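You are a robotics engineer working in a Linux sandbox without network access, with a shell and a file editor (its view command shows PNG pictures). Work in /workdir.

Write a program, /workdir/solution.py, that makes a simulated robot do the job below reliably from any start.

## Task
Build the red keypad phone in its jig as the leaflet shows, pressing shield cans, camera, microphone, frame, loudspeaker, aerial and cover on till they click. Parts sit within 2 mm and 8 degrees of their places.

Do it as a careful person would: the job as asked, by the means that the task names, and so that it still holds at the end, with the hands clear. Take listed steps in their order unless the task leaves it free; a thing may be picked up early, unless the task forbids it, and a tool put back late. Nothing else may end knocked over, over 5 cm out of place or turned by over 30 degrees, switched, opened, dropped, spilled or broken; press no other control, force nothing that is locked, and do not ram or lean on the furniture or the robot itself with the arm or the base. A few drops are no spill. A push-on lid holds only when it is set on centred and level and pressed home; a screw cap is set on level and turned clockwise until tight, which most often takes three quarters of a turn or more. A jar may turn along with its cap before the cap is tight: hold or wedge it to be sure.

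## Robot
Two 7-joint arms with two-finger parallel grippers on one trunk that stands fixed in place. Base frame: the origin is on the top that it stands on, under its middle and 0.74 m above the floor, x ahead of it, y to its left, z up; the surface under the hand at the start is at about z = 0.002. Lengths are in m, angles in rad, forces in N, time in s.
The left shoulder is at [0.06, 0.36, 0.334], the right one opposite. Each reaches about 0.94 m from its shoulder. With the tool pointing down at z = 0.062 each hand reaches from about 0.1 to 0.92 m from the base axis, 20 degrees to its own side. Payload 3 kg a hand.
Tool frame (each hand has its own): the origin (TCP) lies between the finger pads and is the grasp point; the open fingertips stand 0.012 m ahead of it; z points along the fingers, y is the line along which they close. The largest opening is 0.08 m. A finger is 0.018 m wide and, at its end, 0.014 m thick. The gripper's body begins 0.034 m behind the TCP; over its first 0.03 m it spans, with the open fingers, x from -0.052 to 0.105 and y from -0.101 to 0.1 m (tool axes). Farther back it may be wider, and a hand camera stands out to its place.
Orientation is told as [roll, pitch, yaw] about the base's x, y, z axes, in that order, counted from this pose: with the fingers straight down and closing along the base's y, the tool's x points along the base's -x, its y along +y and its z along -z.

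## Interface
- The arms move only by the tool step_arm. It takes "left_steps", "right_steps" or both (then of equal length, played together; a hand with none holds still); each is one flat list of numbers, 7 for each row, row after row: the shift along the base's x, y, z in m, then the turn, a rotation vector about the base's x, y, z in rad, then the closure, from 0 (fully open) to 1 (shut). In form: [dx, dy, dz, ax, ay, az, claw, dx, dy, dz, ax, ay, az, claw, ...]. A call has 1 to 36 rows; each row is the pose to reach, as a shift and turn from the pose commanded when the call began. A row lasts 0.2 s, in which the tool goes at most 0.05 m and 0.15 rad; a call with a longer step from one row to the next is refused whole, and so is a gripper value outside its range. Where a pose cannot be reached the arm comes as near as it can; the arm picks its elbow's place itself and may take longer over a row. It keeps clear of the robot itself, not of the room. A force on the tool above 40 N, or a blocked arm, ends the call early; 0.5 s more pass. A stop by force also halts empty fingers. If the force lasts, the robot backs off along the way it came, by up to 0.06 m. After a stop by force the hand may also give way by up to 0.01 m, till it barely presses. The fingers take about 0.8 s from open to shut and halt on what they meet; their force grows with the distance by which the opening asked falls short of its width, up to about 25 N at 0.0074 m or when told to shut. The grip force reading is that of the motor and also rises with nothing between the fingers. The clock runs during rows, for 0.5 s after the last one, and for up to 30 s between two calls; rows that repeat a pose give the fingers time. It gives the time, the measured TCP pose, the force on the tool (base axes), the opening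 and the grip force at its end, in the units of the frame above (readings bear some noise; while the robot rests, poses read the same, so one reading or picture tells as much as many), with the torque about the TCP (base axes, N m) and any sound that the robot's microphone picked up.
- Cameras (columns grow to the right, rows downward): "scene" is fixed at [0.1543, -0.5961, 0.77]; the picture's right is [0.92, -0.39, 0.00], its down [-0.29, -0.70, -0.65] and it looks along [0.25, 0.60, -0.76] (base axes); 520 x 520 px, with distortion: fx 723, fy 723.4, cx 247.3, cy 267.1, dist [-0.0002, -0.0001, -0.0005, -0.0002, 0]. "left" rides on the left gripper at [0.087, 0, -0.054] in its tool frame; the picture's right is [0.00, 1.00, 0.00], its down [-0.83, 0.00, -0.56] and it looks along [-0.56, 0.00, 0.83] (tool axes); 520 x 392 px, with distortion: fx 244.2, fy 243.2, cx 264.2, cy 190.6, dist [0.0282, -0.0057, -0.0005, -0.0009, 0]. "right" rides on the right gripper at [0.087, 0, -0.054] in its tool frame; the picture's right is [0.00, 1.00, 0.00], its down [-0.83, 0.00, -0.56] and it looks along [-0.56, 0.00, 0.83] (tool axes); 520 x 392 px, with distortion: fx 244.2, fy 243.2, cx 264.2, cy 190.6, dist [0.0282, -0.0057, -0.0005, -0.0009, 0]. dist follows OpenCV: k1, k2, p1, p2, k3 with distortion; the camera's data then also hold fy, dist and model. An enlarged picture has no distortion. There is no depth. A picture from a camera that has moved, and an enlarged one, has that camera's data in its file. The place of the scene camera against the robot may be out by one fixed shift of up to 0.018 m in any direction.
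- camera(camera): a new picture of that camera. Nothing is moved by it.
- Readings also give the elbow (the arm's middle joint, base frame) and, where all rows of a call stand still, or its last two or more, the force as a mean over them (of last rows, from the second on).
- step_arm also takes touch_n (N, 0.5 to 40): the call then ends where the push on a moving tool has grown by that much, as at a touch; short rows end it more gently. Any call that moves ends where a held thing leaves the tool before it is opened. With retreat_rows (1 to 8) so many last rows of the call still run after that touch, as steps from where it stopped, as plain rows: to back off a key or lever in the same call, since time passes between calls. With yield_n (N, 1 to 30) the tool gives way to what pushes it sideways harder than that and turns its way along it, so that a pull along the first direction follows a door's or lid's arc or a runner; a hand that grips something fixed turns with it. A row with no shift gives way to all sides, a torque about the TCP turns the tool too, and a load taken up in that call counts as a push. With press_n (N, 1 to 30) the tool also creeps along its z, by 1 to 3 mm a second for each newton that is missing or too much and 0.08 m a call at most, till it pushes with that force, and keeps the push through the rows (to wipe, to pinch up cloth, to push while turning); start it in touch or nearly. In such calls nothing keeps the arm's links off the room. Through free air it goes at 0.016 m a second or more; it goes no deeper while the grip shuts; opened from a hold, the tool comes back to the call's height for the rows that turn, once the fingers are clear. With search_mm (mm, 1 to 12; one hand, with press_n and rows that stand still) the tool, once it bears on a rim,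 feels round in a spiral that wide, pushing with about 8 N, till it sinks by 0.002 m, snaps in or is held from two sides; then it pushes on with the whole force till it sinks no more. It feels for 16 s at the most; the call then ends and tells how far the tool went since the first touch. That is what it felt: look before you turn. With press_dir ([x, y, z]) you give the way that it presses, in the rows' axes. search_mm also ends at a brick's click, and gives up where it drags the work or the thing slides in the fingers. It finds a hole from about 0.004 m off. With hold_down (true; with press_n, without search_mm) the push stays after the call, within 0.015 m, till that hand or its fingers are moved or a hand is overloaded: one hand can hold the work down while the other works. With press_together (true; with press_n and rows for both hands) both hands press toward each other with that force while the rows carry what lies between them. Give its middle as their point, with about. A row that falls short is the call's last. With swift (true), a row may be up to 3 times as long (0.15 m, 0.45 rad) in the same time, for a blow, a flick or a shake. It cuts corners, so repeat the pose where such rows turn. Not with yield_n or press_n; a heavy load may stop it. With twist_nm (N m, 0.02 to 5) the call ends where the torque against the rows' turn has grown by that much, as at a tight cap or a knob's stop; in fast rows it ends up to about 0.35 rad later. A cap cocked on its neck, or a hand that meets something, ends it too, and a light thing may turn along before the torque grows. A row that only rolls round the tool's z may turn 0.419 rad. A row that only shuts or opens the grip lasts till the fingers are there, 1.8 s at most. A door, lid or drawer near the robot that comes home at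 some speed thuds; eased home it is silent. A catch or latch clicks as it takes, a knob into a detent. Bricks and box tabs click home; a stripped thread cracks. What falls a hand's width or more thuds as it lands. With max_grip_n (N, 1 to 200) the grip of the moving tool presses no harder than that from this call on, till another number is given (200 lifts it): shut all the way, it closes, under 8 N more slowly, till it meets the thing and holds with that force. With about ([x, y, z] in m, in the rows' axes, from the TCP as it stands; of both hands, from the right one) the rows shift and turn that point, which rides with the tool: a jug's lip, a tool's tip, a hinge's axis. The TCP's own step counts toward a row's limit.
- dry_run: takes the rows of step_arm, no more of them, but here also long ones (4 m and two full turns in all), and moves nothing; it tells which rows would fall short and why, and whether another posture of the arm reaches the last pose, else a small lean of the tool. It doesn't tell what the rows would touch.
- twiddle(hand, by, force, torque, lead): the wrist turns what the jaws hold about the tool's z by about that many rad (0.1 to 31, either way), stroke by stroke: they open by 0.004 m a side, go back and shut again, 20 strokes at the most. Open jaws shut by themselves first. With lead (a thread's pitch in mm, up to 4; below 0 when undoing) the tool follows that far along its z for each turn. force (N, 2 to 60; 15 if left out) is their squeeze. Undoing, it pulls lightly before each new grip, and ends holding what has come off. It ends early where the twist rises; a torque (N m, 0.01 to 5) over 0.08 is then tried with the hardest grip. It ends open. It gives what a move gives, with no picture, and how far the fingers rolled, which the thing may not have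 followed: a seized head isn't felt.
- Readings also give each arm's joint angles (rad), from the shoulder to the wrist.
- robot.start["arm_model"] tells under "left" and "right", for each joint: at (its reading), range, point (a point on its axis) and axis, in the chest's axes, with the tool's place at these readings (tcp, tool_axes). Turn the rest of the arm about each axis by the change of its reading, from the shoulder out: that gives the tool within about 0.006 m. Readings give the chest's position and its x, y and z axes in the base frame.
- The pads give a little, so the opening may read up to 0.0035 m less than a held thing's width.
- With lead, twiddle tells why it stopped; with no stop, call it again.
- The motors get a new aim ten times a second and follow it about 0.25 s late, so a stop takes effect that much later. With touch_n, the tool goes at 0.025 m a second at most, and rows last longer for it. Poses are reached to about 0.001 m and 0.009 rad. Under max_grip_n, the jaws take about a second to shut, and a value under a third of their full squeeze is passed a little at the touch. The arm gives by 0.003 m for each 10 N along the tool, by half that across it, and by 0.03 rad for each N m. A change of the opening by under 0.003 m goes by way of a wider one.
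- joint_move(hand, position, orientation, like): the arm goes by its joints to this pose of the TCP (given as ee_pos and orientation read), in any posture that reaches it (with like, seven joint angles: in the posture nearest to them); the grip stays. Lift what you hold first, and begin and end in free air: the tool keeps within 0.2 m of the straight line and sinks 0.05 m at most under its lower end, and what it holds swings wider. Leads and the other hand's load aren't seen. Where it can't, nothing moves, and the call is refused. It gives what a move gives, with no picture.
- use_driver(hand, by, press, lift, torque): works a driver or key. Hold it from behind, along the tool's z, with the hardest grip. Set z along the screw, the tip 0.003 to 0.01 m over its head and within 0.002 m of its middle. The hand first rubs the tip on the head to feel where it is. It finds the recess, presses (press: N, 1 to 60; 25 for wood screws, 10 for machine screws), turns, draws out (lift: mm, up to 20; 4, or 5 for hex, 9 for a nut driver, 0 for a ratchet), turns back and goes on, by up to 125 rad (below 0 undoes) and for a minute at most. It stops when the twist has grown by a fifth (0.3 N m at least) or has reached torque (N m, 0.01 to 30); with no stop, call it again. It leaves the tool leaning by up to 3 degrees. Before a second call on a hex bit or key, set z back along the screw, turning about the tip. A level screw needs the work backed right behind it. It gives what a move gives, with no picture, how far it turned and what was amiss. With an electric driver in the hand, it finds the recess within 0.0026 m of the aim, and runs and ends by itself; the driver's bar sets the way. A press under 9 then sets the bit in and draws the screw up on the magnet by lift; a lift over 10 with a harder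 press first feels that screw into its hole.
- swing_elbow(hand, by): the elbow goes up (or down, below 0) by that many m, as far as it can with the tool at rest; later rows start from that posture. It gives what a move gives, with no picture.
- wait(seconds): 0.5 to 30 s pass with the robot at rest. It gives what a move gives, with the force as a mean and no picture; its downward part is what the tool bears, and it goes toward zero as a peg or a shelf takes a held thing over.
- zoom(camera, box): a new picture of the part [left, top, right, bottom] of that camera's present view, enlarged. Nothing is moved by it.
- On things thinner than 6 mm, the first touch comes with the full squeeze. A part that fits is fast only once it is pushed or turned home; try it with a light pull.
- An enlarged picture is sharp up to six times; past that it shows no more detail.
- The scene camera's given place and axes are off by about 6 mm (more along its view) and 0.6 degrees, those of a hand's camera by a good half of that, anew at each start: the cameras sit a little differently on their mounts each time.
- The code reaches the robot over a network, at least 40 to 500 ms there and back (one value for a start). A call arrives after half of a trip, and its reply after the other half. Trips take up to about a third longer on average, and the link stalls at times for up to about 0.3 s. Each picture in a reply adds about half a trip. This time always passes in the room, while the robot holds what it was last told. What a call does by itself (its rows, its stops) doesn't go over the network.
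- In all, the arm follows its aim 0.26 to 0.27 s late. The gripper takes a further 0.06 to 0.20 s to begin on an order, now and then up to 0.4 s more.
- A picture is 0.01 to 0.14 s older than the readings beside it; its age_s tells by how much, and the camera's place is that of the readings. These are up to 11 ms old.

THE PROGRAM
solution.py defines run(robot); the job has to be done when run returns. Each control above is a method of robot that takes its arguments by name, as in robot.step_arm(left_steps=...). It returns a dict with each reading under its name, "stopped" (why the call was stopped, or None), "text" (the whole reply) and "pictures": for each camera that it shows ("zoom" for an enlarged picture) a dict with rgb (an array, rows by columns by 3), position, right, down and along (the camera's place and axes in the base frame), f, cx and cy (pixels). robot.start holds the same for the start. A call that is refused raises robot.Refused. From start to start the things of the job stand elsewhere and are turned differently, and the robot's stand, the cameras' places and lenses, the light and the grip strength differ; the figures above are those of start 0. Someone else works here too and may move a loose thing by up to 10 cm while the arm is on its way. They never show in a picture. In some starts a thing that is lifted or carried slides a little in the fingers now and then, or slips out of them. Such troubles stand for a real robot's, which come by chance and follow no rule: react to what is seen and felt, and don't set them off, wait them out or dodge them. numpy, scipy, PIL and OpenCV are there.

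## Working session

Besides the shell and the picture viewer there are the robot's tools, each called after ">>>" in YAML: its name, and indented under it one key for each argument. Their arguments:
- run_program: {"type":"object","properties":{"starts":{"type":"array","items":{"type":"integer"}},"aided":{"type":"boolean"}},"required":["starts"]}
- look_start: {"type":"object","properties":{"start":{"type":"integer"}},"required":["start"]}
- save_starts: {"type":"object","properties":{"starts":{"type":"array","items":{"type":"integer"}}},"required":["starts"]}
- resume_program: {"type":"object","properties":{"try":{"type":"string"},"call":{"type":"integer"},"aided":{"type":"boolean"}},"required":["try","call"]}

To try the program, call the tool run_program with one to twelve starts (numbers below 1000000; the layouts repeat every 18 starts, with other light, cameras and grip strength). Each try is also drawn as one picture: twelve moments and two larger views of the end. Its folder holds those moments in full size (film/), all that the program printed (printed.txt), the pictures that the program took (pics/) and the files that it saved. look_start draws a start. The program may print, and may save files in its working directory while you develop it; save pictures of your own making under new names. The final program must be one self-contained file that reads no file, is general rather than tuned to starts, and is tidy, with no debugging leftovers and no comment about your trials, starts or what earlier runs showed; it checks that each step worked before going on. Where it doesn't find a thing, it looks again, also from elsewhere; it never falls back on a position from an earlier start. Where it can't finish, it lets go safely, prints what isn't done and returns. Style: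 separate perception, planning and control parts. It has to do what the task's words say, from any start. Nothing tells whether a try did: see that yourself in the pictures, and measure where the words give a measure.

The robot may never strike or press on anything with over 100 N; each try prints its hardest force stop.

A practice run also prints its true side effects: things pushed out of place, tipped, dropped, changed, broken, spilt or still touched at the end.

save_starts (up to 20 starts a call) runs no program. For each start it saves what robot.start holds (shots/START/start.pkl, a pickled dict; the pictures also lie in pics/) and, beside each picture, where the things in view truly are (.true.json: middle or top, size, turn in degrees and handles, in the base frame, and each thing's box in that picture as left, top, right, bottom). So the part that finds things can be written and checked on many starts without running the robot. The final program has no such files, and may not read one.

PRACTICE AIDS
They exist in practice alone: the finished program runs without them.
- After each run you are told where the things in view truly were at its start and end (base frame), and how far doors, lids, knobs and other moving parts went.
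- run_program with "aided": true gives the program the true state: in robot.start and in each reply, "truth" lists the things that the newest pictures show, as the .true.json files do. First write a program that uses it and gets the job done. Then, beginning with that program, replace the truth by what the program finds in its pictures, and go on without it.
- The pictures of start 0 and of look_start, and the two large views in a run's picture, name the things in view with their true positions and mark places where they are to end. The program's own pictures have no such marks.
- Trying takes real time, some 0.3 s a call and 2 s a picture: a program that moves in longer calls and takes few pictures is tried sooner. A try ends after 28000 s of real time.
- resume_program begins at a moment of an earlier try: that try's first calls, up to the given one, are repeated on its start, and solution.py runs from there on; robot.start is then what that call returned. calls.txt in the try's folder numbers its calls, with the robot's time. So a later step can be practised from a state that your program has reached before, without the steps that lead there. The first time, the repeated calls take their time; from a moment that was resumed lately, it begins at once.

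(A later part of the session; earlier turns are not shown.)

>>> run_program:
  starts: [0,1,2,3,4,5,6,7,8]
  aided: true

```text
start 0: the program ran to its end; ended at 151 s after 128 calls; force stops 0; side effects: none; picture: runs/034_start0/film.png
truly, at the start (base frame, m): front shell middle [0.536, 0.316, 0.006], turned -115.0 degrees; keypad middle [0.234, 0.167, 0.015], turned -111.0 degrees; display middle [0.267, 0.24, 0.015], turned -118.0 degrees; earpiece middle [0.33, -0.062, 0.015], turned -91.0 degrees; circuit board middle [0.3, 0.315, 0.015], turned -112.0 degrees; vibration motor middle [0.282, -0.153, 0.015], turned -91.0 degrees; earphone jack middle [0.281, -0.197, 0.016], turned -91.0 degrees; torch module middle [0.236, -0.058, 0.016], turned -91.0 degrees; sim card middle [0.233, -0.184, 0.013], turned -91.0 degrees; phone battery middle [0.421, -0.309, 0.006], turned 176.0 degrees; large shield can middle [0.353, -0.278, 0.003], turned -134.0 degrees; small shield can middle [0.328, -0.156, 0.012], turned -91.0 degrees; phone camera middle [0.327, -0.198, 0.016], turned -91.0 degrees; microphone middle [0.284, -0.057, 0.014], turned -91.0 degrees; inner frame middle [0.44, 0.156, 0.005], turned -2.0 degrees; round loudspeaker middle [0.283, -0.103, 0.016], turned -91.0 degrees
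truly, at the end (base frame, m): front shell middle [0.536, 0.316, 0.006], turned -115.0 degrees; keypad middle [0.234, 0.167, 0.015], turned -111.0 degrees; display middle [0.267, 0.24, 0.015], turned -118.0 degrees; circuit board middle [0.3, 0.315, 0.015], turned -112.0 degrees; torch module middle [0.236, -0.058, 0.016], turned -91.0 degrees; phone battery middle [0.421, -0.309, 0.006], turned 176.0 degrees; large shield can middle [0.353, -0.278, 0.003], turned -134.0 degrees; inner frame middle [0.44, 0.156, 0.005], turned -2.0 degrees; clamp knob middle [0.365, -0.35, 0.014], turned -90.0 degrees; stage plate middle [0.275, -0.35, 0.006], turned -90.0 degrees; small parts mat middle [0.283, -0.127, 0.008], turned -91.0 degrees; pillar middle [0.395, -0.445, 0.086], turned -90.0 degrees; gooseneck light middle [0.335, -0.454, 0.048], turned -90.0 degrees; peg rack middle [0.335, -0.445, 0.013], turned -90.0 degrees; gooseneck light middle [0.275, -0.454, 0.048], turned -90.0 degrees; eyecup middle [0.485, -0.43, 0.012], turned -90.0 degrees
calibrated right 11 ('315.08 19.97 2.00 yaw -90.0 tilt 0.0', 'sup 0.78') [ 2.27 -1.42 -0.57] [ 3.41 -2.29  0.26] 1.0055 [0.13 0.12 0.12]
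calibrated left 11 ('315.26 20.08 2.00 yaw -90.2 tilt 0.0', 'sup 0.81') [ 0.95  1.11 -4.81] [ 1.1  -3.9   6.21] 1.0016 [0.28 0.2  0.14]
state 120 352.33 -277.12 2.00 yaw -134.9 tilt 0.0
   steep ['0.70', '0.17', '0.16'] -0.47 1.20 -0.00 yaw -179.1 tilt 0.0
   found 353.54 -277.34 1.80 yaw -134.2 tilt 6.0 sup 0.89 like 1.00
CAN 353.54 -277.34 1.80 yaw -134.2 tilt 6.0 [-0.   -0.1   0.99] {'name': 'large shield can', 'centre': [0.353, -0.278, 0.003], 'size': [0.024, 0.02, 0.003], 'yaw': -134.0, 'tilt': 6, 'foot_top_z': [0.0, 0.006]}
state 127

start 1: the program ran to its end; ended at 157 s after 128 calls; force stops 0; side effects: none; picture: runs/034_start1/film.png
truly, at the start (base frame, m): front shell middle [0.519, 0.313, 0.006], turned 101.0 degrees; keypad middle [0.148, 0.08, 0.015], turned -116.0 degrees; display middle [0.188, 0.15, 0.014], turned -123.0 degrees; earpiece middle [0.356, -0.1, 0.015], turned -89.0 degrees; circuit board middle [0.228, 0.222, 0.015], turned -117.0 degrees; vibration motor middle [0.311, -0.193, 0.015], turned -89.0 degrees; earphone jack middle [0.311, -0.237, 0.016], turned -89.0 degrees; torch module middle [0.262, -0.099, 0.016], turned -89.0 degrees; sim card middle [0.261, -0.226, 0.016], turned -87.0 degrees; phone battery middle [0.144, -0.097, 0.004], turned 80.0 degrees; large shield can middle [0.246, -0.237, 0.01], turned 130.0 degrees; small shield can middle [0.357, -0.194, 0.012], turned -89.0 degrees; phone camera middle [0.357, -0.236, 0.016], turned -89.0 degrees; inner frame middle [0.453, 0.111, 0.005], turned 149.0 degrees; round loudspeaker middle [0.31, -0.143, 0.016], turned -89.0 degrees; aerial middle [0.262, -0.161, 0.015], turned -89.0 degrees
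truly, at the end (base frame, m): front shell middle [0.519, 0.313, 0.006], turned 101.0 degrees; keypad middle [0.148, 0.08, 0.015], turned -116.0 degrees; display middle [0.188, 0.15, 0.014], turned -123.0 degrees; circuit board middle [0.228, 0.222, 0.015], turned -117.0 degrees; vibration motor middle [0.311, -0.193, 0.015], turned -89.0 degrees; earphone jack middle [0.311, -0.237, 0.016], turned -89.0 degrees; sim card middle [0.261, -0.226, 0.016], turned -87.0 degrees; phone battery middle [0.144, -0.097, 0.004], turned 80.0 degrees; large shield can middle [0.246, -0.237, 0.01], turned 130.0 degrees; inner frame middle [0.453, 0.111, 0.005], turned 149.0 degrees; aerial middle [0.262, -0.161, 0.015], turned -89.0 degrees; back cover middle [0.453, -0.052, 0.008], turned 14.0 degrees; small parts mat middle [0.31, -0.167, 0.008], turned -89.0 degrees; stage plate middle [0.275, -0.35, 0.006], turned -90.0 degrees; gooseneck light middle [0.275, -0.454, 0.048], turned -90.0 degrees; gooseneck light middle [0.335, -0.454, 0.048], turned -90.0 degrees
calibrated right 11 ('315.07 19.91 2.00 yaw -89.9 tilt 0.0', 'sup 0.80') [-0.11 -1.24 -2.27] [0.25 1.25 0.13] 1.0003 [0.17 0.16 0.17]
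calibrated left 11 ('315.11 20.07 2.00 yaw -90.1 tilt 0.0', 'sup 0.81') [ 3.74 -0.56  0.97] [-5.62 -0.96  4.71] 1.0022 [0.18 0.18 0.11]
state 121 245.71 -235.45 2.00 yaw -49.1 tilt 0.0
   steep ['0.53', '0.10', '0.07'] 2.66 0.41 0.00 yaw 178.0 tilt 0.0
   found 247.09 -236.51 7.75 yaw -50.3 tilt 15.3 sup 0.85 like 0.98
CAN 247.09 -236.51 7.75 yaw -50.3 tilt 15.3 [-0.21 -0.16  0.96] {'name': 'large shield can', 'centre': [0.246, -0.237, 0.01], 'size': [0.024, 0.02, 0.003], 'yaw': 130.0, 'tilt': 15, 'foot_top_z': [0.006, 0.014]}
state 127

start 2: the program ran to its end; ended at 146 s after 127 calls; force stops 0; side effects: none; picture: runs/034_start2/film.png
truly, at the start (base frame, m): front shell middle [0.45, 0.524, 0.004], turned 90.0 degrees; keypad middle [0.308, 0.24, 0.015], turned -87.0 degrees; display middle [0.308, 0.32, 0.015], turned -94.0 degrees; earpiece middle [0.291, 0.003, 0.015], turned -91.0 degrees; circuit board middle [0.308, 0.402, 0.015], turned -88.0 degrees; vibration motor middle [0.243, -0.088, 0.015], turned -91.0 degrees; earphone jack middle [0.243, -0.132, 0.016], turned -91.0 degrees; torch module middle [0.197, 0.006, 0.016], turned -91.0 degrees; sim card middle [0.195, -0.12, 0.013], turned -91.0 degrees; phone battery middle [0.405, -0.091, 0.006], turned 70.0 degrees; large shield can middle [0.375, 0.2, 0.006], turned 179.0 degrees; small shield can middle [0.289, -0.091, 0.012], turned -91.0 degrees; phone camera middle [0.289, -0.133, 0.016], turned -91.0 degrees; inner frame middle [0.443, 0.187, 0.005], turned -15.0 degrees; round loudspeaker middle [0.244, -0.039, 0.016], turned -91.0 degrees; aerial middle [0.196, -0.056, 0.015], turned -91.0 degrees
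truly, at the end (base frame, m): front shell middle [0.45, 0.524, 0.004], turned 90.0 degrees; keypad middle [0.308, 0.24, 0.015], turned -87.0 degrees; display middle [0.308, 0.32, 0.015], turned -94.0 degrees; earpiece middle [0.291, 0.003, 0.015], turned -91.0 degrees; circuit board middle [0.308, 0.402, 0.015], turned -88.0 degrees; torch module middle [0.197, 0.006, 0.016], turned -91.0 degrees; sim card middle [0.195, -0.12, 0.013], turned -91.0 degrees; large shield can middle [0.375, 0.2, 0.006], turned 179.0 degrees; inner frame middle [0.443, 0.187, 0.005], turned -15.0 degrees; round loudspeaker middle [0.244, -0.039, 0.016], turned -91.0 degrees; aerial middle [0.196, -0.056, 0.015], turned -91.0 degrees; back cover middle [0.432, 0.029, 0.008], turned -5.0 degrees; ribbed parts mat middle [0.308, 0.32, 0.008], turned -90.0 degrees; leaflet middle [0.618, 0.152, 0.135], turned -96.0 degrees; small parts mat middle [0.244, -0.062, 0.008], turned -91.0 degrees; microscope head middle [0.315, -0.635, 0.054], turned -6.0 degrees
calibrated right 11 ('314.94 120.16 2.00 yaw -90.1 tilt 0.0', 'sup 0.80') [0.07 2.48 5.91] [-5.11 -1.15  1.06] 0.9999 [0.19 0.17 0.11]
calibrated left 11 ('314.99 120.23 2.00 yaw -90.0 tilt 0.0', 'sup 0.81') [-0.35  3.61  3.99] [1.24 0.59 5.13] 0.9985 [0.16 0.11 0.21]
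state 120 374.47 200.56 2.00 yaw -0.6 tilt 0.0
   steep ['0.69', '0.12', '0.05'] 1.22 -0.98 0.00 yaw 179.0 tilt 0.0
   found 375.22 199.85 4.34 yaw -1.0 tilt 10.7 sup 0.84 like 0.99
CAN 375.22 199.85 4.34 yaw -1.0 tilt 10.7 [ 0.06 -0.18  0.98] {'name': 'large shield can', 'centre': [0.375, 0.2, 0.006], 'size': [0.024, 0.02, 0.003], 'yaw': 179.0, 'tilt': 11, 'foot_top_z': [0.002, 0.01]}
state 126

start 3: the program ran to its end; ended at 167 s after 129 calls; force stops 0; side effects: none; picture: runs/034_start3/film.png
truly, at the start (base frame, m): front shell middle [0.453, 0.383, 0.006], turned 11.0 degrees; keypad middle [0.282, 0.15, 0.015], turned -60.0 degrees; display middle [0.245, 0.221, 0.015], turned -67.0 degrees; earpiece middle [0.302, -0.124, 0.015], turned -85.0 degrees; circuit board middle [0.208, 0.294, 0.015], turned -61.0 degrees; vibration motor middle [0.264, -0.22, 0.015], turned -85.0 degrees; earphone jack middle [0.267, -0.263, 0.016], turned -85.0 degrees; torch module middle [0.208, -0.13, 0.016], turned -85.0 degrees; sim card middle [0.218, -0.255, 0.013], turned -85.0 degrees; phone battery middle [0.152, -0.051, 0.004], turned 109.0 degrees; large shield can middle [0.473, 0.095, 0.007], turned -105.0 degrees; small shield can middle [0.31, -0.218, 0.012], turned -85.0 degrees; phone camera middle [0.313, -0.26, 0.016], turned -85.0 degrees; microphone middle [0.256, -0.124, 0.014], turned -85.0 degrees; inner frame middle [0.469, 0.106, 0.005], turned -3.0 degrees; round loudspeaker middle [0.26, -0.17, 0.016], turned -85.0 degrees
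truly, at the end (base frame, m): front shell middle [0.453, 0.383, 0.006], turned 11.0 degrees; keypad middle [0.282, 0.15, 0.015], turned -60.0 degrees; display middle [0.245, 0.221, 0.015], turned -67.0 degrees; earpiece middle [0.302, -0.124, 0.015], turned -85.0 degrees; circuit board middle [0.208, 0.294, 0.015], turned -61.0 degrees; vibration motor middle [0.264, -0.22, 0.015], turned -85.0 degrees; earphone jack middle [0.267, -0.263, 0.016], turned -85.0 degrees; sim card middle [0.218, -0.255, 0.013], turned -85.0 degrees; large shield can middle [0.473, 0.095, 0.007], turned -105.0 degrees; small shield can middle [0.31, -0.218, 0.012], turned -85.0 degrees; phone camera middle [0.313, -0.26, 0.016], turned -85.0 degrees; inner frame middle [0.469, 0.106, 0.005], turned -3.0 degrees; round loudspeaker middle [0.26, -0.17, 0.016], turned -85.0 degrees; aerial middle [0.213, -0.192, 0.015], turned -85.0 degrees; back cover middle [0.395, -0.175, 0.008], turned -6.0 degrees; leaflet middle [0.633, 0.022, 0.135], turned -87.0 degrees
calibrated right 11 ('315.17 19.94 2.00 yaw -89.9 tilt 0.0', 'sup 0.79') [ 2.42 -0.41 -0.04] [-0.93 -0.7  -3.09] 1.0009 [0.15 0.18 0.17]
calibrated left 11 ('315.19 20.23 2.00 yaw -90.2 tilt 0.0', 'sup 0.81') [1.97 1.26 1.2 ] [-0.64 -9.73  4.2 ] 1.0005 [0.23 0.15 0.12]
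state 122 472.49 92.07 2.00 yaw -105.5 tilt 0.0
   steep ['0.62', '0.09', '0.06'] -3.11 0.64 0.00 yaw -179.7 tilt 0.0
   found 473.28 94.73 5.60 yaw -105.1 tilt 0.5 sup 0.89 like 1.00
CAN 472.89 94.66 6.00 yaw -105.2 tilt 0.0 [-0. -0.  1.] {'name': 'large shield can', 'centre': [0.473, 0.095, 0.007], 'size': [0.024, 0.02, 0.003], 'yaw': -105.0, 'tilt': 0, 'foot_top_z': [0.006, 0.008]}
state 128

start 4: the program crashed; ended at 65 s after 67 calls; force stops 0; side effects: none; picture: runs/034_start4/film.png
truly, at the start (base frame, m): front shell middle [0.452, 0.708, 0.006], turned 133.0 degrees; earpiece middle [0.193, 0.27, 0.015], turned -75.0 degrees; earphone jack middle [0.183, 0.126, 0.016], turned -75.0 degrees; torch module middle [0.101, 0.248, 0.016], turned -75.0 degrees; sim card middle [0.133, 0.126, 0.013], turned -75.0 degrees; phone battery middle [0.443, 0.084, 0.006], turned -72.0 degrees; large shield can middle [0.144, 0.09, 0.006], turned -41.0 degrees; small shield can middle [0.217, 0.179, 0.012], turned -75.0 degrees; inner frame middle [0.38, 0.409, 0.005], turned 7.0 degrees; round loudspeaker middle [0.159, 0.217, 0.016], turned -75.0 degrees; aerial middle [0.117, 0.188, 0.015], turned -75.0 degrees; back cover middle [0.398, 0.231, 0.008], turned -8.0 degrees; leaflet middle [0.552, 0.355, 0.135], turned -90.0 degrees; eyecup middle [0.435, -0.08, 0.012], turned -90.0 degrees; pillar middle [0.345, -0.095, 0.086], turned -90.0 degrees; clamp knob middle [0.315, 0.0, 0.014], turned -90.0 degrees
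truly, at the end (base frame, m): front shell middle [0.452, 0.708, 0.006], turned 133.0 degrees; earpiece middle [0.193, 0.27, 0.015], turned -75.0 degrees; earphone jack middle [0.183, 0.126, 0.016], turned -75.0 degrees; torch module middle [0.101, 0.248, 0.016], turned -75.0 degrees; sim card middle [0.133, 0.126, 0.013], turned -75.0 degrees; phone battery middle [0.443, 0.084, 0.006], turned -72.0 degrees; large shield can middle [0.144, 0.09, 0.006], turned -41.0 degrees; small shield can middle [0.217, 0.179, 0.012], turned -75.0 degrees; microphone middle [0.147, 0.262, 0.014], turned -75.0 degrees; inner frame middle [0.38, 0.409, 0.005], turned 7.0 degrees; round loudspeaker middle [0.159, 0.217, 0.016], turned -75.0 degrees; aerial middle [0.117, 0.188, 0.015], turned -75.0 degrees; back cover middle [0.398, 0.231, 0.008], turned -8.0 degrees; small parts mat middle [0.165, 0.194, 0.008], turned -75.0 degrees; leaflet middle [0.552, 0.355, 0.135], turned -90.0 degrees; ribbed parts mat middle [0.122, 0.556, 0.007], turned -101.0 degrees
refused it found no way there; nothing moved
refused it found no way there; nothing moved
refused it found no way there; nothing moved
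refused it found no way there; nothing moved
refused it found no way there; nothing moved
refused it found no way there; nothing moved
refused it found no way there; nothing moved
refused it found no way there; nothing moved
Traceback (most recent call last):
  File "solution.py", line 2200, in run
    b=Builder(robot); b.survey()
                      ~~~~~~~~^^
  File "solution.py", line 1841, in survey
    self.calibrate(hand)
    ~~~~~~~~~~~~~~^^^^^^
  File "solution.py", line 1853, in calibrate
    self.arms.use(hand).go(T)
    ~~~~~~~~~~~~~~~~~~~~~~^^^
  File "solution.py", line 1692, in go
    raise Trouble(f"the {self.side} hand finds no way")
<run_path>.Trouble: the left hand finds no way

start 5: the program ran to its end; ended at 174 s after 127 calls; force stops 0; side effects: none; picture: runs/034_start5/film.png
truly, at the start (base frame, m): front shell middle [0.429, 0.303, 0.006], turned 15.0 degrees; keypad middle [0.242, 0.151, 0.015], turned -78.0 degrees; display middle [0.23, 0.23, 0.015], turned -85.0 degrees; earpiece middle [0.33, -0.128, 0.015], turned -88.0 degrees; circuit board middle [0.218, 0.311, 0.015], turned -79.0 degrees; vibration motor middle [0.288, -0.222, 0.015], turned -88.0 degrees; earphone jack middle [0.289, -0.265, 0.016], turned -88.0 degrees; torch module middle [0.236, -0.13, 0.016], turned -88.0 degrees; sim card middle [0.241, -0.256, 0.013], turned -88.0 degrees; phone battery middle [0.43, -0.266, 0.006], turned -170.0 degrees; large shield can middle [0.318, 0.12, 0.006], turned -166.0 degrees; small shield can middle [0.334, -0.222, 0.012], turned -88.0 degrees; phone camera middle [0.335, -0.264, 0.016], turned -88.0 degrees; microphone middle [0.284, -0.126, 0.014], turned -88.0 degrees; inner frame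 middle [0.44, 0.125, 0.005], turned -19.0 degrees; round loudspeaker middle [0.286, -0.172, 0.016], turned -88.0 degrees
truly, at the end (base frame, m): keypad middle [0.242, 0.151, 0.015], turned -78.0 degrees; display middle [0.23, 0.23, 0.015], turned -85.0 degrees; earpiece middle [0.33, -0.128, 0.015], turned -88.0 degrees; circuit board middle [0.218, 0.311, 0.015], turned -79.0 degrees; vibration motor middle [0.288, -0.222, 0.015], turned -88.0 degrees; earphone jack middle [0.289, -0.265, 0.016], turned -88.0 degrees; sim card middle [0.241, -0.256, 0.013], turned -88.0 degrees; phone battery middle [0.43, -0.266, 0.006], turned -170.0 degrees; large shield can middle [0.318, 0.12, 0.006], turned -166.0 degrees; small shield can middle [0.334, -0.222, 0.012], turned -88.0 degrees; phone camera middle [0.335, -0.264, 0.016], turned -88.0 degrees; microphone middle [0.284, -0.126, 0.014], turned -88.0 degrees; inner frame middle [0.44, 0.125, 0.005], turned -19.0 degrees; round loudspeaker middle [0.286, -0.172, 0.016], turned -88.0 degrees; aerial middle [0.238, -0.192, 0.015], turned -88.0 degrees; back cover middle [0.447, -0.077, 0.008], turned -4.0 degrees
calibrated right 11 ('314.98 19.78 2.00 yaw -90.0 tilt 0.0', 'sup 0.80') [-0.72  4.02 -4.  ] [-2.12 -2.48  2.35] 1.0024 [0.19 0.21 0.16]
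calibrated left 11 ('315.20 20.11 2.00 yaw -89.9 tilt 0.0', 'sup 0.81') [ 0.15  0.48 -3.39] [-7.2   5.54  0.54] 1.0023 [0.24 0.16 0.11]
state 120 318.23 120.45 2.00 yaw -167.7 tilt 0.0
   steep ['0.53', '0.07', '0.02'] 0.50 0.94 0.00 yaw -177.6 tilt 0.0
   found 317.92 119.85 4.09 yaw -166.3 tilt 9.4 sup 0.74 like 1.00
CAN 317.92 119.85 4.09 yaw -166.3 tilt 9.4 [ 0.06 -0.15  0.99] {'name': 'large shield can', 'centre': [0.318, 0.12, 0.006], 'size': [0.024, 0.02, 0.003], 'yaw': -166.0, 'tilt': 11, 'foot_top_z': [0.002, 0.009]}
state 126

start 6: the program ran to its end; ended at 167 s after 127 calls; force stops 0; side effects: none; picture: runs/034_start6/film.png
truly, at the start (base frame, m): front shell middle [0.448, 0.298, 0.006], turned 145.0 degrees; keypad middle [0.279, 0.132, 0.015], turned -85.0 degrees; display middle [0.276, 0.212, 0.015], turned -92.0 degrees; earpiece middle [0.301, -0.118, 0.015], turned -88.0 degrees; circuit board middle [0.272, 0.294, 0.015], turned -86.0 degrees; vibration motor middle [0.257, -0.211, 0.015], turned -88.0 degrees; earphone jack middle [0.259, -0.255, 0.016], turned -88.0 degrees; torch module middle [0.207, -0.119, 0.016], turned -88.0 degrees; sim card middle [0.21, -0.245, 0.013], turned -88.0 degrees; phone battery middle [0.188, 0.0, 0.005], turned -140.0 degrees; large shield can middle [0.353, 0.184, 0.006], turned -15.0 degrees; small shield can middle [0.303, -0.212, 0.012], turned -88.0 degrees; phone camera middle [0.305, -0.254, 0.016], turned -88.0 degrees; inner frame middle [0.422, 0.127, 0.005], turned 7.0 degrees; round loudspeaker middle [0.256, -0.161, 0.016], turned -88.0 degrees; aerial middle [0.208, -0.181, 0.015], turned -88.0 degrees
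truly, at the end (base frame, m): front shell middle [0.448, 0.298, 0.006], turned 145.0 degrees; keypad middle [0.279, 0.132, 0.015], turned -85.0 degrees; display middle [0.276, 0.212, 0.015], turned -92.0 degrees; earpiece middle [0.301, -0.118, 0.015], turned -88.0 degrees; circuit board middle [0.272, 0.294, 0.015], turned -86.0 degrees; vibration motor middle [0.257, -0.211, 0.015], turned -88.0 degrees; earphone jack middle [0.259, -0.255, 0.016], turned -88.0 degrees; torch module middle [0.207, -0.119, 0.016], turned -88.0 degrees; sim card middle [0.21, -0.245, 0.013], turned -88.0 degrees; large shield can middle [0.353, 0.184, 0.006], turned -15.0 degrees; small shield can middle [0.303, -0.212, 0.012], turned -88.0 degrees; phone camera middle [0.305, -0.254, 0.016], turned -88.0 degrees; inner frame middle [0.422, 0.127, 0.005], turned 7.0 degrees; round loudspeaker middle [0.256, -0.161, 0.016], turned -88.0 degrees; aerial middle [0.208, -0.181, 0.015], turned -88.0 degrees; back cover middle [0.427, -0.059, 0.008], turned -28.0 degrees
calibrated right 11 ('315.13 20.05 2.00 yaw -89.9 tilt 0.0', 'sup 0.80') [1.62 1.52 1.25] [ 5.44  2.96 -1.61] 1.0038 [0.12 0.15 0.09]
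calibrated left 11 ('315.16 19.94 2.00 yaw -90.0 tilt 0.0', 'sup 0.79') [ 0.08 -0.63  6.63] [2.48 0.76 0.01] 1.0027 [0.16 0.14 0.12]
state 120 352.78 183.05 2.00 yaw -12.4 tilt 0.0
   steep ['0.48', '0.07', '0.06'] 1.52 1.10 0.00 yaw 175.8 tilt 0.0
   found 353.60 183.62 4.72 yaw -14.6 tilt 12.2 sup 0.84 like 0.94
CAN 353.60 183.62 4.72 yaw -14.6 tilt 12.2 [0.21 0.01 0.98] {'name': 'large shield can', 'centre': [0.353, 0.184, 0.006], 'size': [0.024, 0.02, 0.003], 'yaw': -15.0, 'tilt': 13, 'foot_top_z': [0.002, 0.011]}
state 126

start 7: the program crashed; ended at 106 s after 82 calls; force stops 0; side effects: none; picture: runs/034_start7/film.png
truly, at the start (base frame, m): front shell middle [0.423, 0.701, 0.006], turned 90.0 degrees; display middle [0.205, 0.594, 0.015], turned -120.0 degrees; earpiece middle [0.364, 0.31, 0.015], turned -100.0 degrees; circuit board middle [0.241, 0.668, 0.015], turned -114.0 degrees; vibration motor middle [0.303, 0.227, 0.015], turned -100.0 degrees; earphone jack middle [0.295, 0.184, 0.016], turned -100.0 degrees; torch module middle [0.272, 0.328, 0.016], turned -100.0 degrees; sim card middle [0.25, 0.204, 0.013], turned -100.0 degrees; phone battery middle [0.438, 0.218, 0.006], turned 12.0 degrees; large shield can middle [0.142, 0.276, 0.001], turned 36.0 degrees; small shield can middle [0.348, 0.217, 0.012], turned -100.0 degrees; phone camera middle [0.341, 0.176, 0.016], turned -100.0 degrees; microphone middle [0.319, 0.322, 0.014], turned -100.0 degrees; inner frame middle [0.382, 0.562, 0.005], turned 15.0 degrees; round loudspeaker middle [0.311, 0.276, 0.016], turned -100.0 degrees; aerial middle [0.261, 0.267, 0.015], turned -100.0 degrees
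truly, at the end (base frame, m): front shell middle [0.423, 0.701, 0.006], turned 90.0 degrees; keypad middle [0.169, 0.523, 0.015], turned -113.0 degrees; display middle [0.205, 0.594, 0.015], turned -120.0 degrees; earpiece middle [0.364, 0.31, 0.015], turned -100.0 degrees; circuit board middle [0.241, 0.668, 0.015], turned -114.0 degrees; vibration motor middle [0.303, 0.227, 0.015], turned -100.0 degrees; earphone jack middle [0.295, 0.184, 0.016], turned -100.0 degrees; torch module middle [0.272, 0.328, 0.016], turned -100.0 degrees; sim card middle [0.25, 0.204, 0.013], turned -100.0 degrees; phone battery middle [0.438, 0.218, 0.006], turned 12.0 degrees; large shield can middle [0.142, 0.276, 0.001], turned 36.0 degrees; small shield can middle [0.348, 0.217, 0.012], turned -100.0 degrees; phone camera middle [0.341, 0.176, 0.016], turned -100.0 degrees; microphone middle [0.319, 0.322, 0.014], turned -100.0 degrees; inner frame middle [0.382, 0.562, 0.005], turned 15.0 degrees; round loudspeaker middle [0.311, 0.276, 0.016], turned -100.0 degrees
calibrated left 11 ('315.07 420.09 2.00 yaw -90.0 tilt 0.0', 'sup 0.79') [3.07 2.51 0.12] [4.15 2.51 1.31] 1.0024 [0.19 0.21 0.2 ]
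Traceback (most recent call last):
  File "solution.py", line 2200, in run
    b=Builder(robot); b.survey()
                      ~~~~~~~~^^
  File "solution.py", line 1841, in survey
    self.calibrate(hand)
    ~~~~~~~~~~~~~~^^^^^^
  File "solution.py", line 1853, in calibrate
    self.arms.use(hand).go(T)
    ~~~~~~~~~~~~~^^^^^^
  File "solution.py", line 1783, in use
    self.park(other)
    ~~~~~~~~~^^^^^^^
  File "solution.py", line 1778, in park
    hand.go(T)
    ~~~~~~~^^^
  File "solution.py", line 1692, in go
    raise Trouble(f"the {self.side} hand finds no way")
<run_path>.Trouble: the left hand finds no way

start 8: the program ran to its end; ended at 194 s after 128 calls; force stops 0; side effects: none; picture: runs/034_start8/film.png
truly, at the start (base frame, m): front shell middle [0.418, 0.218, 0.006], turned -159.0 degrees; keypad middle [0.249, 0.145, 0.015], turned -77.0 degrees; display middle [0.235, 0.223, 0.015], turned -84.0 degrees; earpiece middle [0.322, -0.087, 0.015], turned -89.0 degrees; circuit board middle [0.221, 0.304, 0.015], turned -78.0 degrees; vibration motor middle [0.277, -0.179, 0.015], turned -89.0 degrees; earphone jack middle [0.277, -0.223, 0.016], turned -89.0 degrees; torch module middle [0.228, -0.085, 0.016], turned -89.0 degrees; sim card middle [0.229, -0.211, 0.013], turned -89.0 degrees; phone battery middle [0.429, -0.207, 0.006], turned -78.0 degrees; large shield can middle [0.189, 0.149, 0.007], turned -142.0 degrees; small shield can middle [0.323, -0.18, 0.012], turned -89.0 degrees; phone camera middle [0.323, -0.222, 0.016], turned -89.0 degrees; inner frame middle [0.446, -0.096, 0.005], turned 7.0 degrees; round loudspeaker middle [0.277, -0.129, 0.016], turned -89.0 degrees; aerial middle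 [0.229, -0.147, 0.015], turned -89.0 degrees
truly, at the end (base frame, m): keypad middle [0.249, 0.145, 0.015], turned -77.0 degrees; display middle [0.235, 0.223, 0.015], turned -84.0 degrees; earpiece middle [0.322, -0.087, 0.015], turned -89.0 degrees; circuit board middle [0.221, 0.304, 0.015], turned -78.0 degrees; vibration motor middle [0.277, -0.179, 0.015], turned -89.0 degrees; earphone jack middle [0.277, -0.223, 0.016], turned -89.0 degrees; torch module middle [0.228, -0.085, 0.016], turned -89.0 degrees; sim card middle [0.229, -0.211, 0.013], turned -89.0 degrees; phone battery middle [0.429, -0.207, 0.006], turned -78.0 degrees; large shield can middle [0.189, 0.149, 0.007], turned -142.0 degrees; small shield can middle [0.323, -0.18, 0.012], turned -89.0 degrees; phone camera middle [0.323, -0.222, 0.016], turned -89.0 degrees; inner frame middle [0.446, -0.096, 0.005], turned 7.0 degrees; round loudspeaker middle [0.277, -0.129, 0.016], turned -89.0 degrees; aerial middle [0.229, -0.147, 0.015], turned -89.0 degrees; back cover middle [0.489, -0.323, 0.008], turned -85.0 degrees
calibrated right 11 ('314.94 20.25 2.00 yaw -89.9 tilt 0.0', 'sup 0.80') [3.3  1.76 3.26] [ 3.71  1.7  -0.62] 1.0012 [0.22 0.14 0.16]
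calibrated left 11 ('315.13 20.07 2.00 yaw -90.1 tilt 0.0', 'sup 0.80') [ 1.41 -0.74 -0.22] [ 2.84 -3.61  0.84] 0.9998 [0.19 0.14 0.19]
state 121 188.20 149.40 2.00 yaw -141.7 tilt 0.0
   steep ['0.44', '0.04', '0.04'] -0.41 0.93 0.00 yaw -179.7 tilt 0.0
   found 188.93 148.91 5.77 yaw -141.5 tilt 0.3 sup 0.86 like 0.99
CAN 188.72 148.85 6.00 yaw -141.7 tilt 0.0 [ 0. -0.  1.] {'name': 'large shield can', 'centre': [0.189, 0.149, 0.007], 'size': [0.024, 0.02, 0.003], 'yaw': -142.0, 'tilt': 0, 'foot_top_z': [0.006, 0.009]}
state 127
```

```bash
cd /workdir && ls src dev && wc -l src/*.py
```

```text
dev:
build.sh
cal0.py
cal1.py
cal2.py
devlog.py
devrun.py
ed.py
f1.py
k0.py
k1.py
lib.py
m0.py
m1.py
meas.py
mk.sh
mont.py
o1.py
o2.py
ortho0.py
p1.py
r_can.py
r_survey.py
reach.py
show.py
t2.py
tomo.py
xarm.py
xarm2.py
xlib.py

src:
a_base.py
b_models.py
b_parts.py
c_see.py
d_find.py
d_survey.py
e_kin.py
f_plan.py
f_task.py
g_hand.py
h_job.py
    95 src/a_base.py
   266 src/b_models.py
    94 src/b_parts.py
   276 src/c_see.py
   170 src/d_find.py
   171 src/d_survey.py
    95 src/e_kin.py
   168 src/f_plan.py
   228 src/f_task.py
   225 src/g_hand.py
   346 src/h_job.py
  2134 total
```

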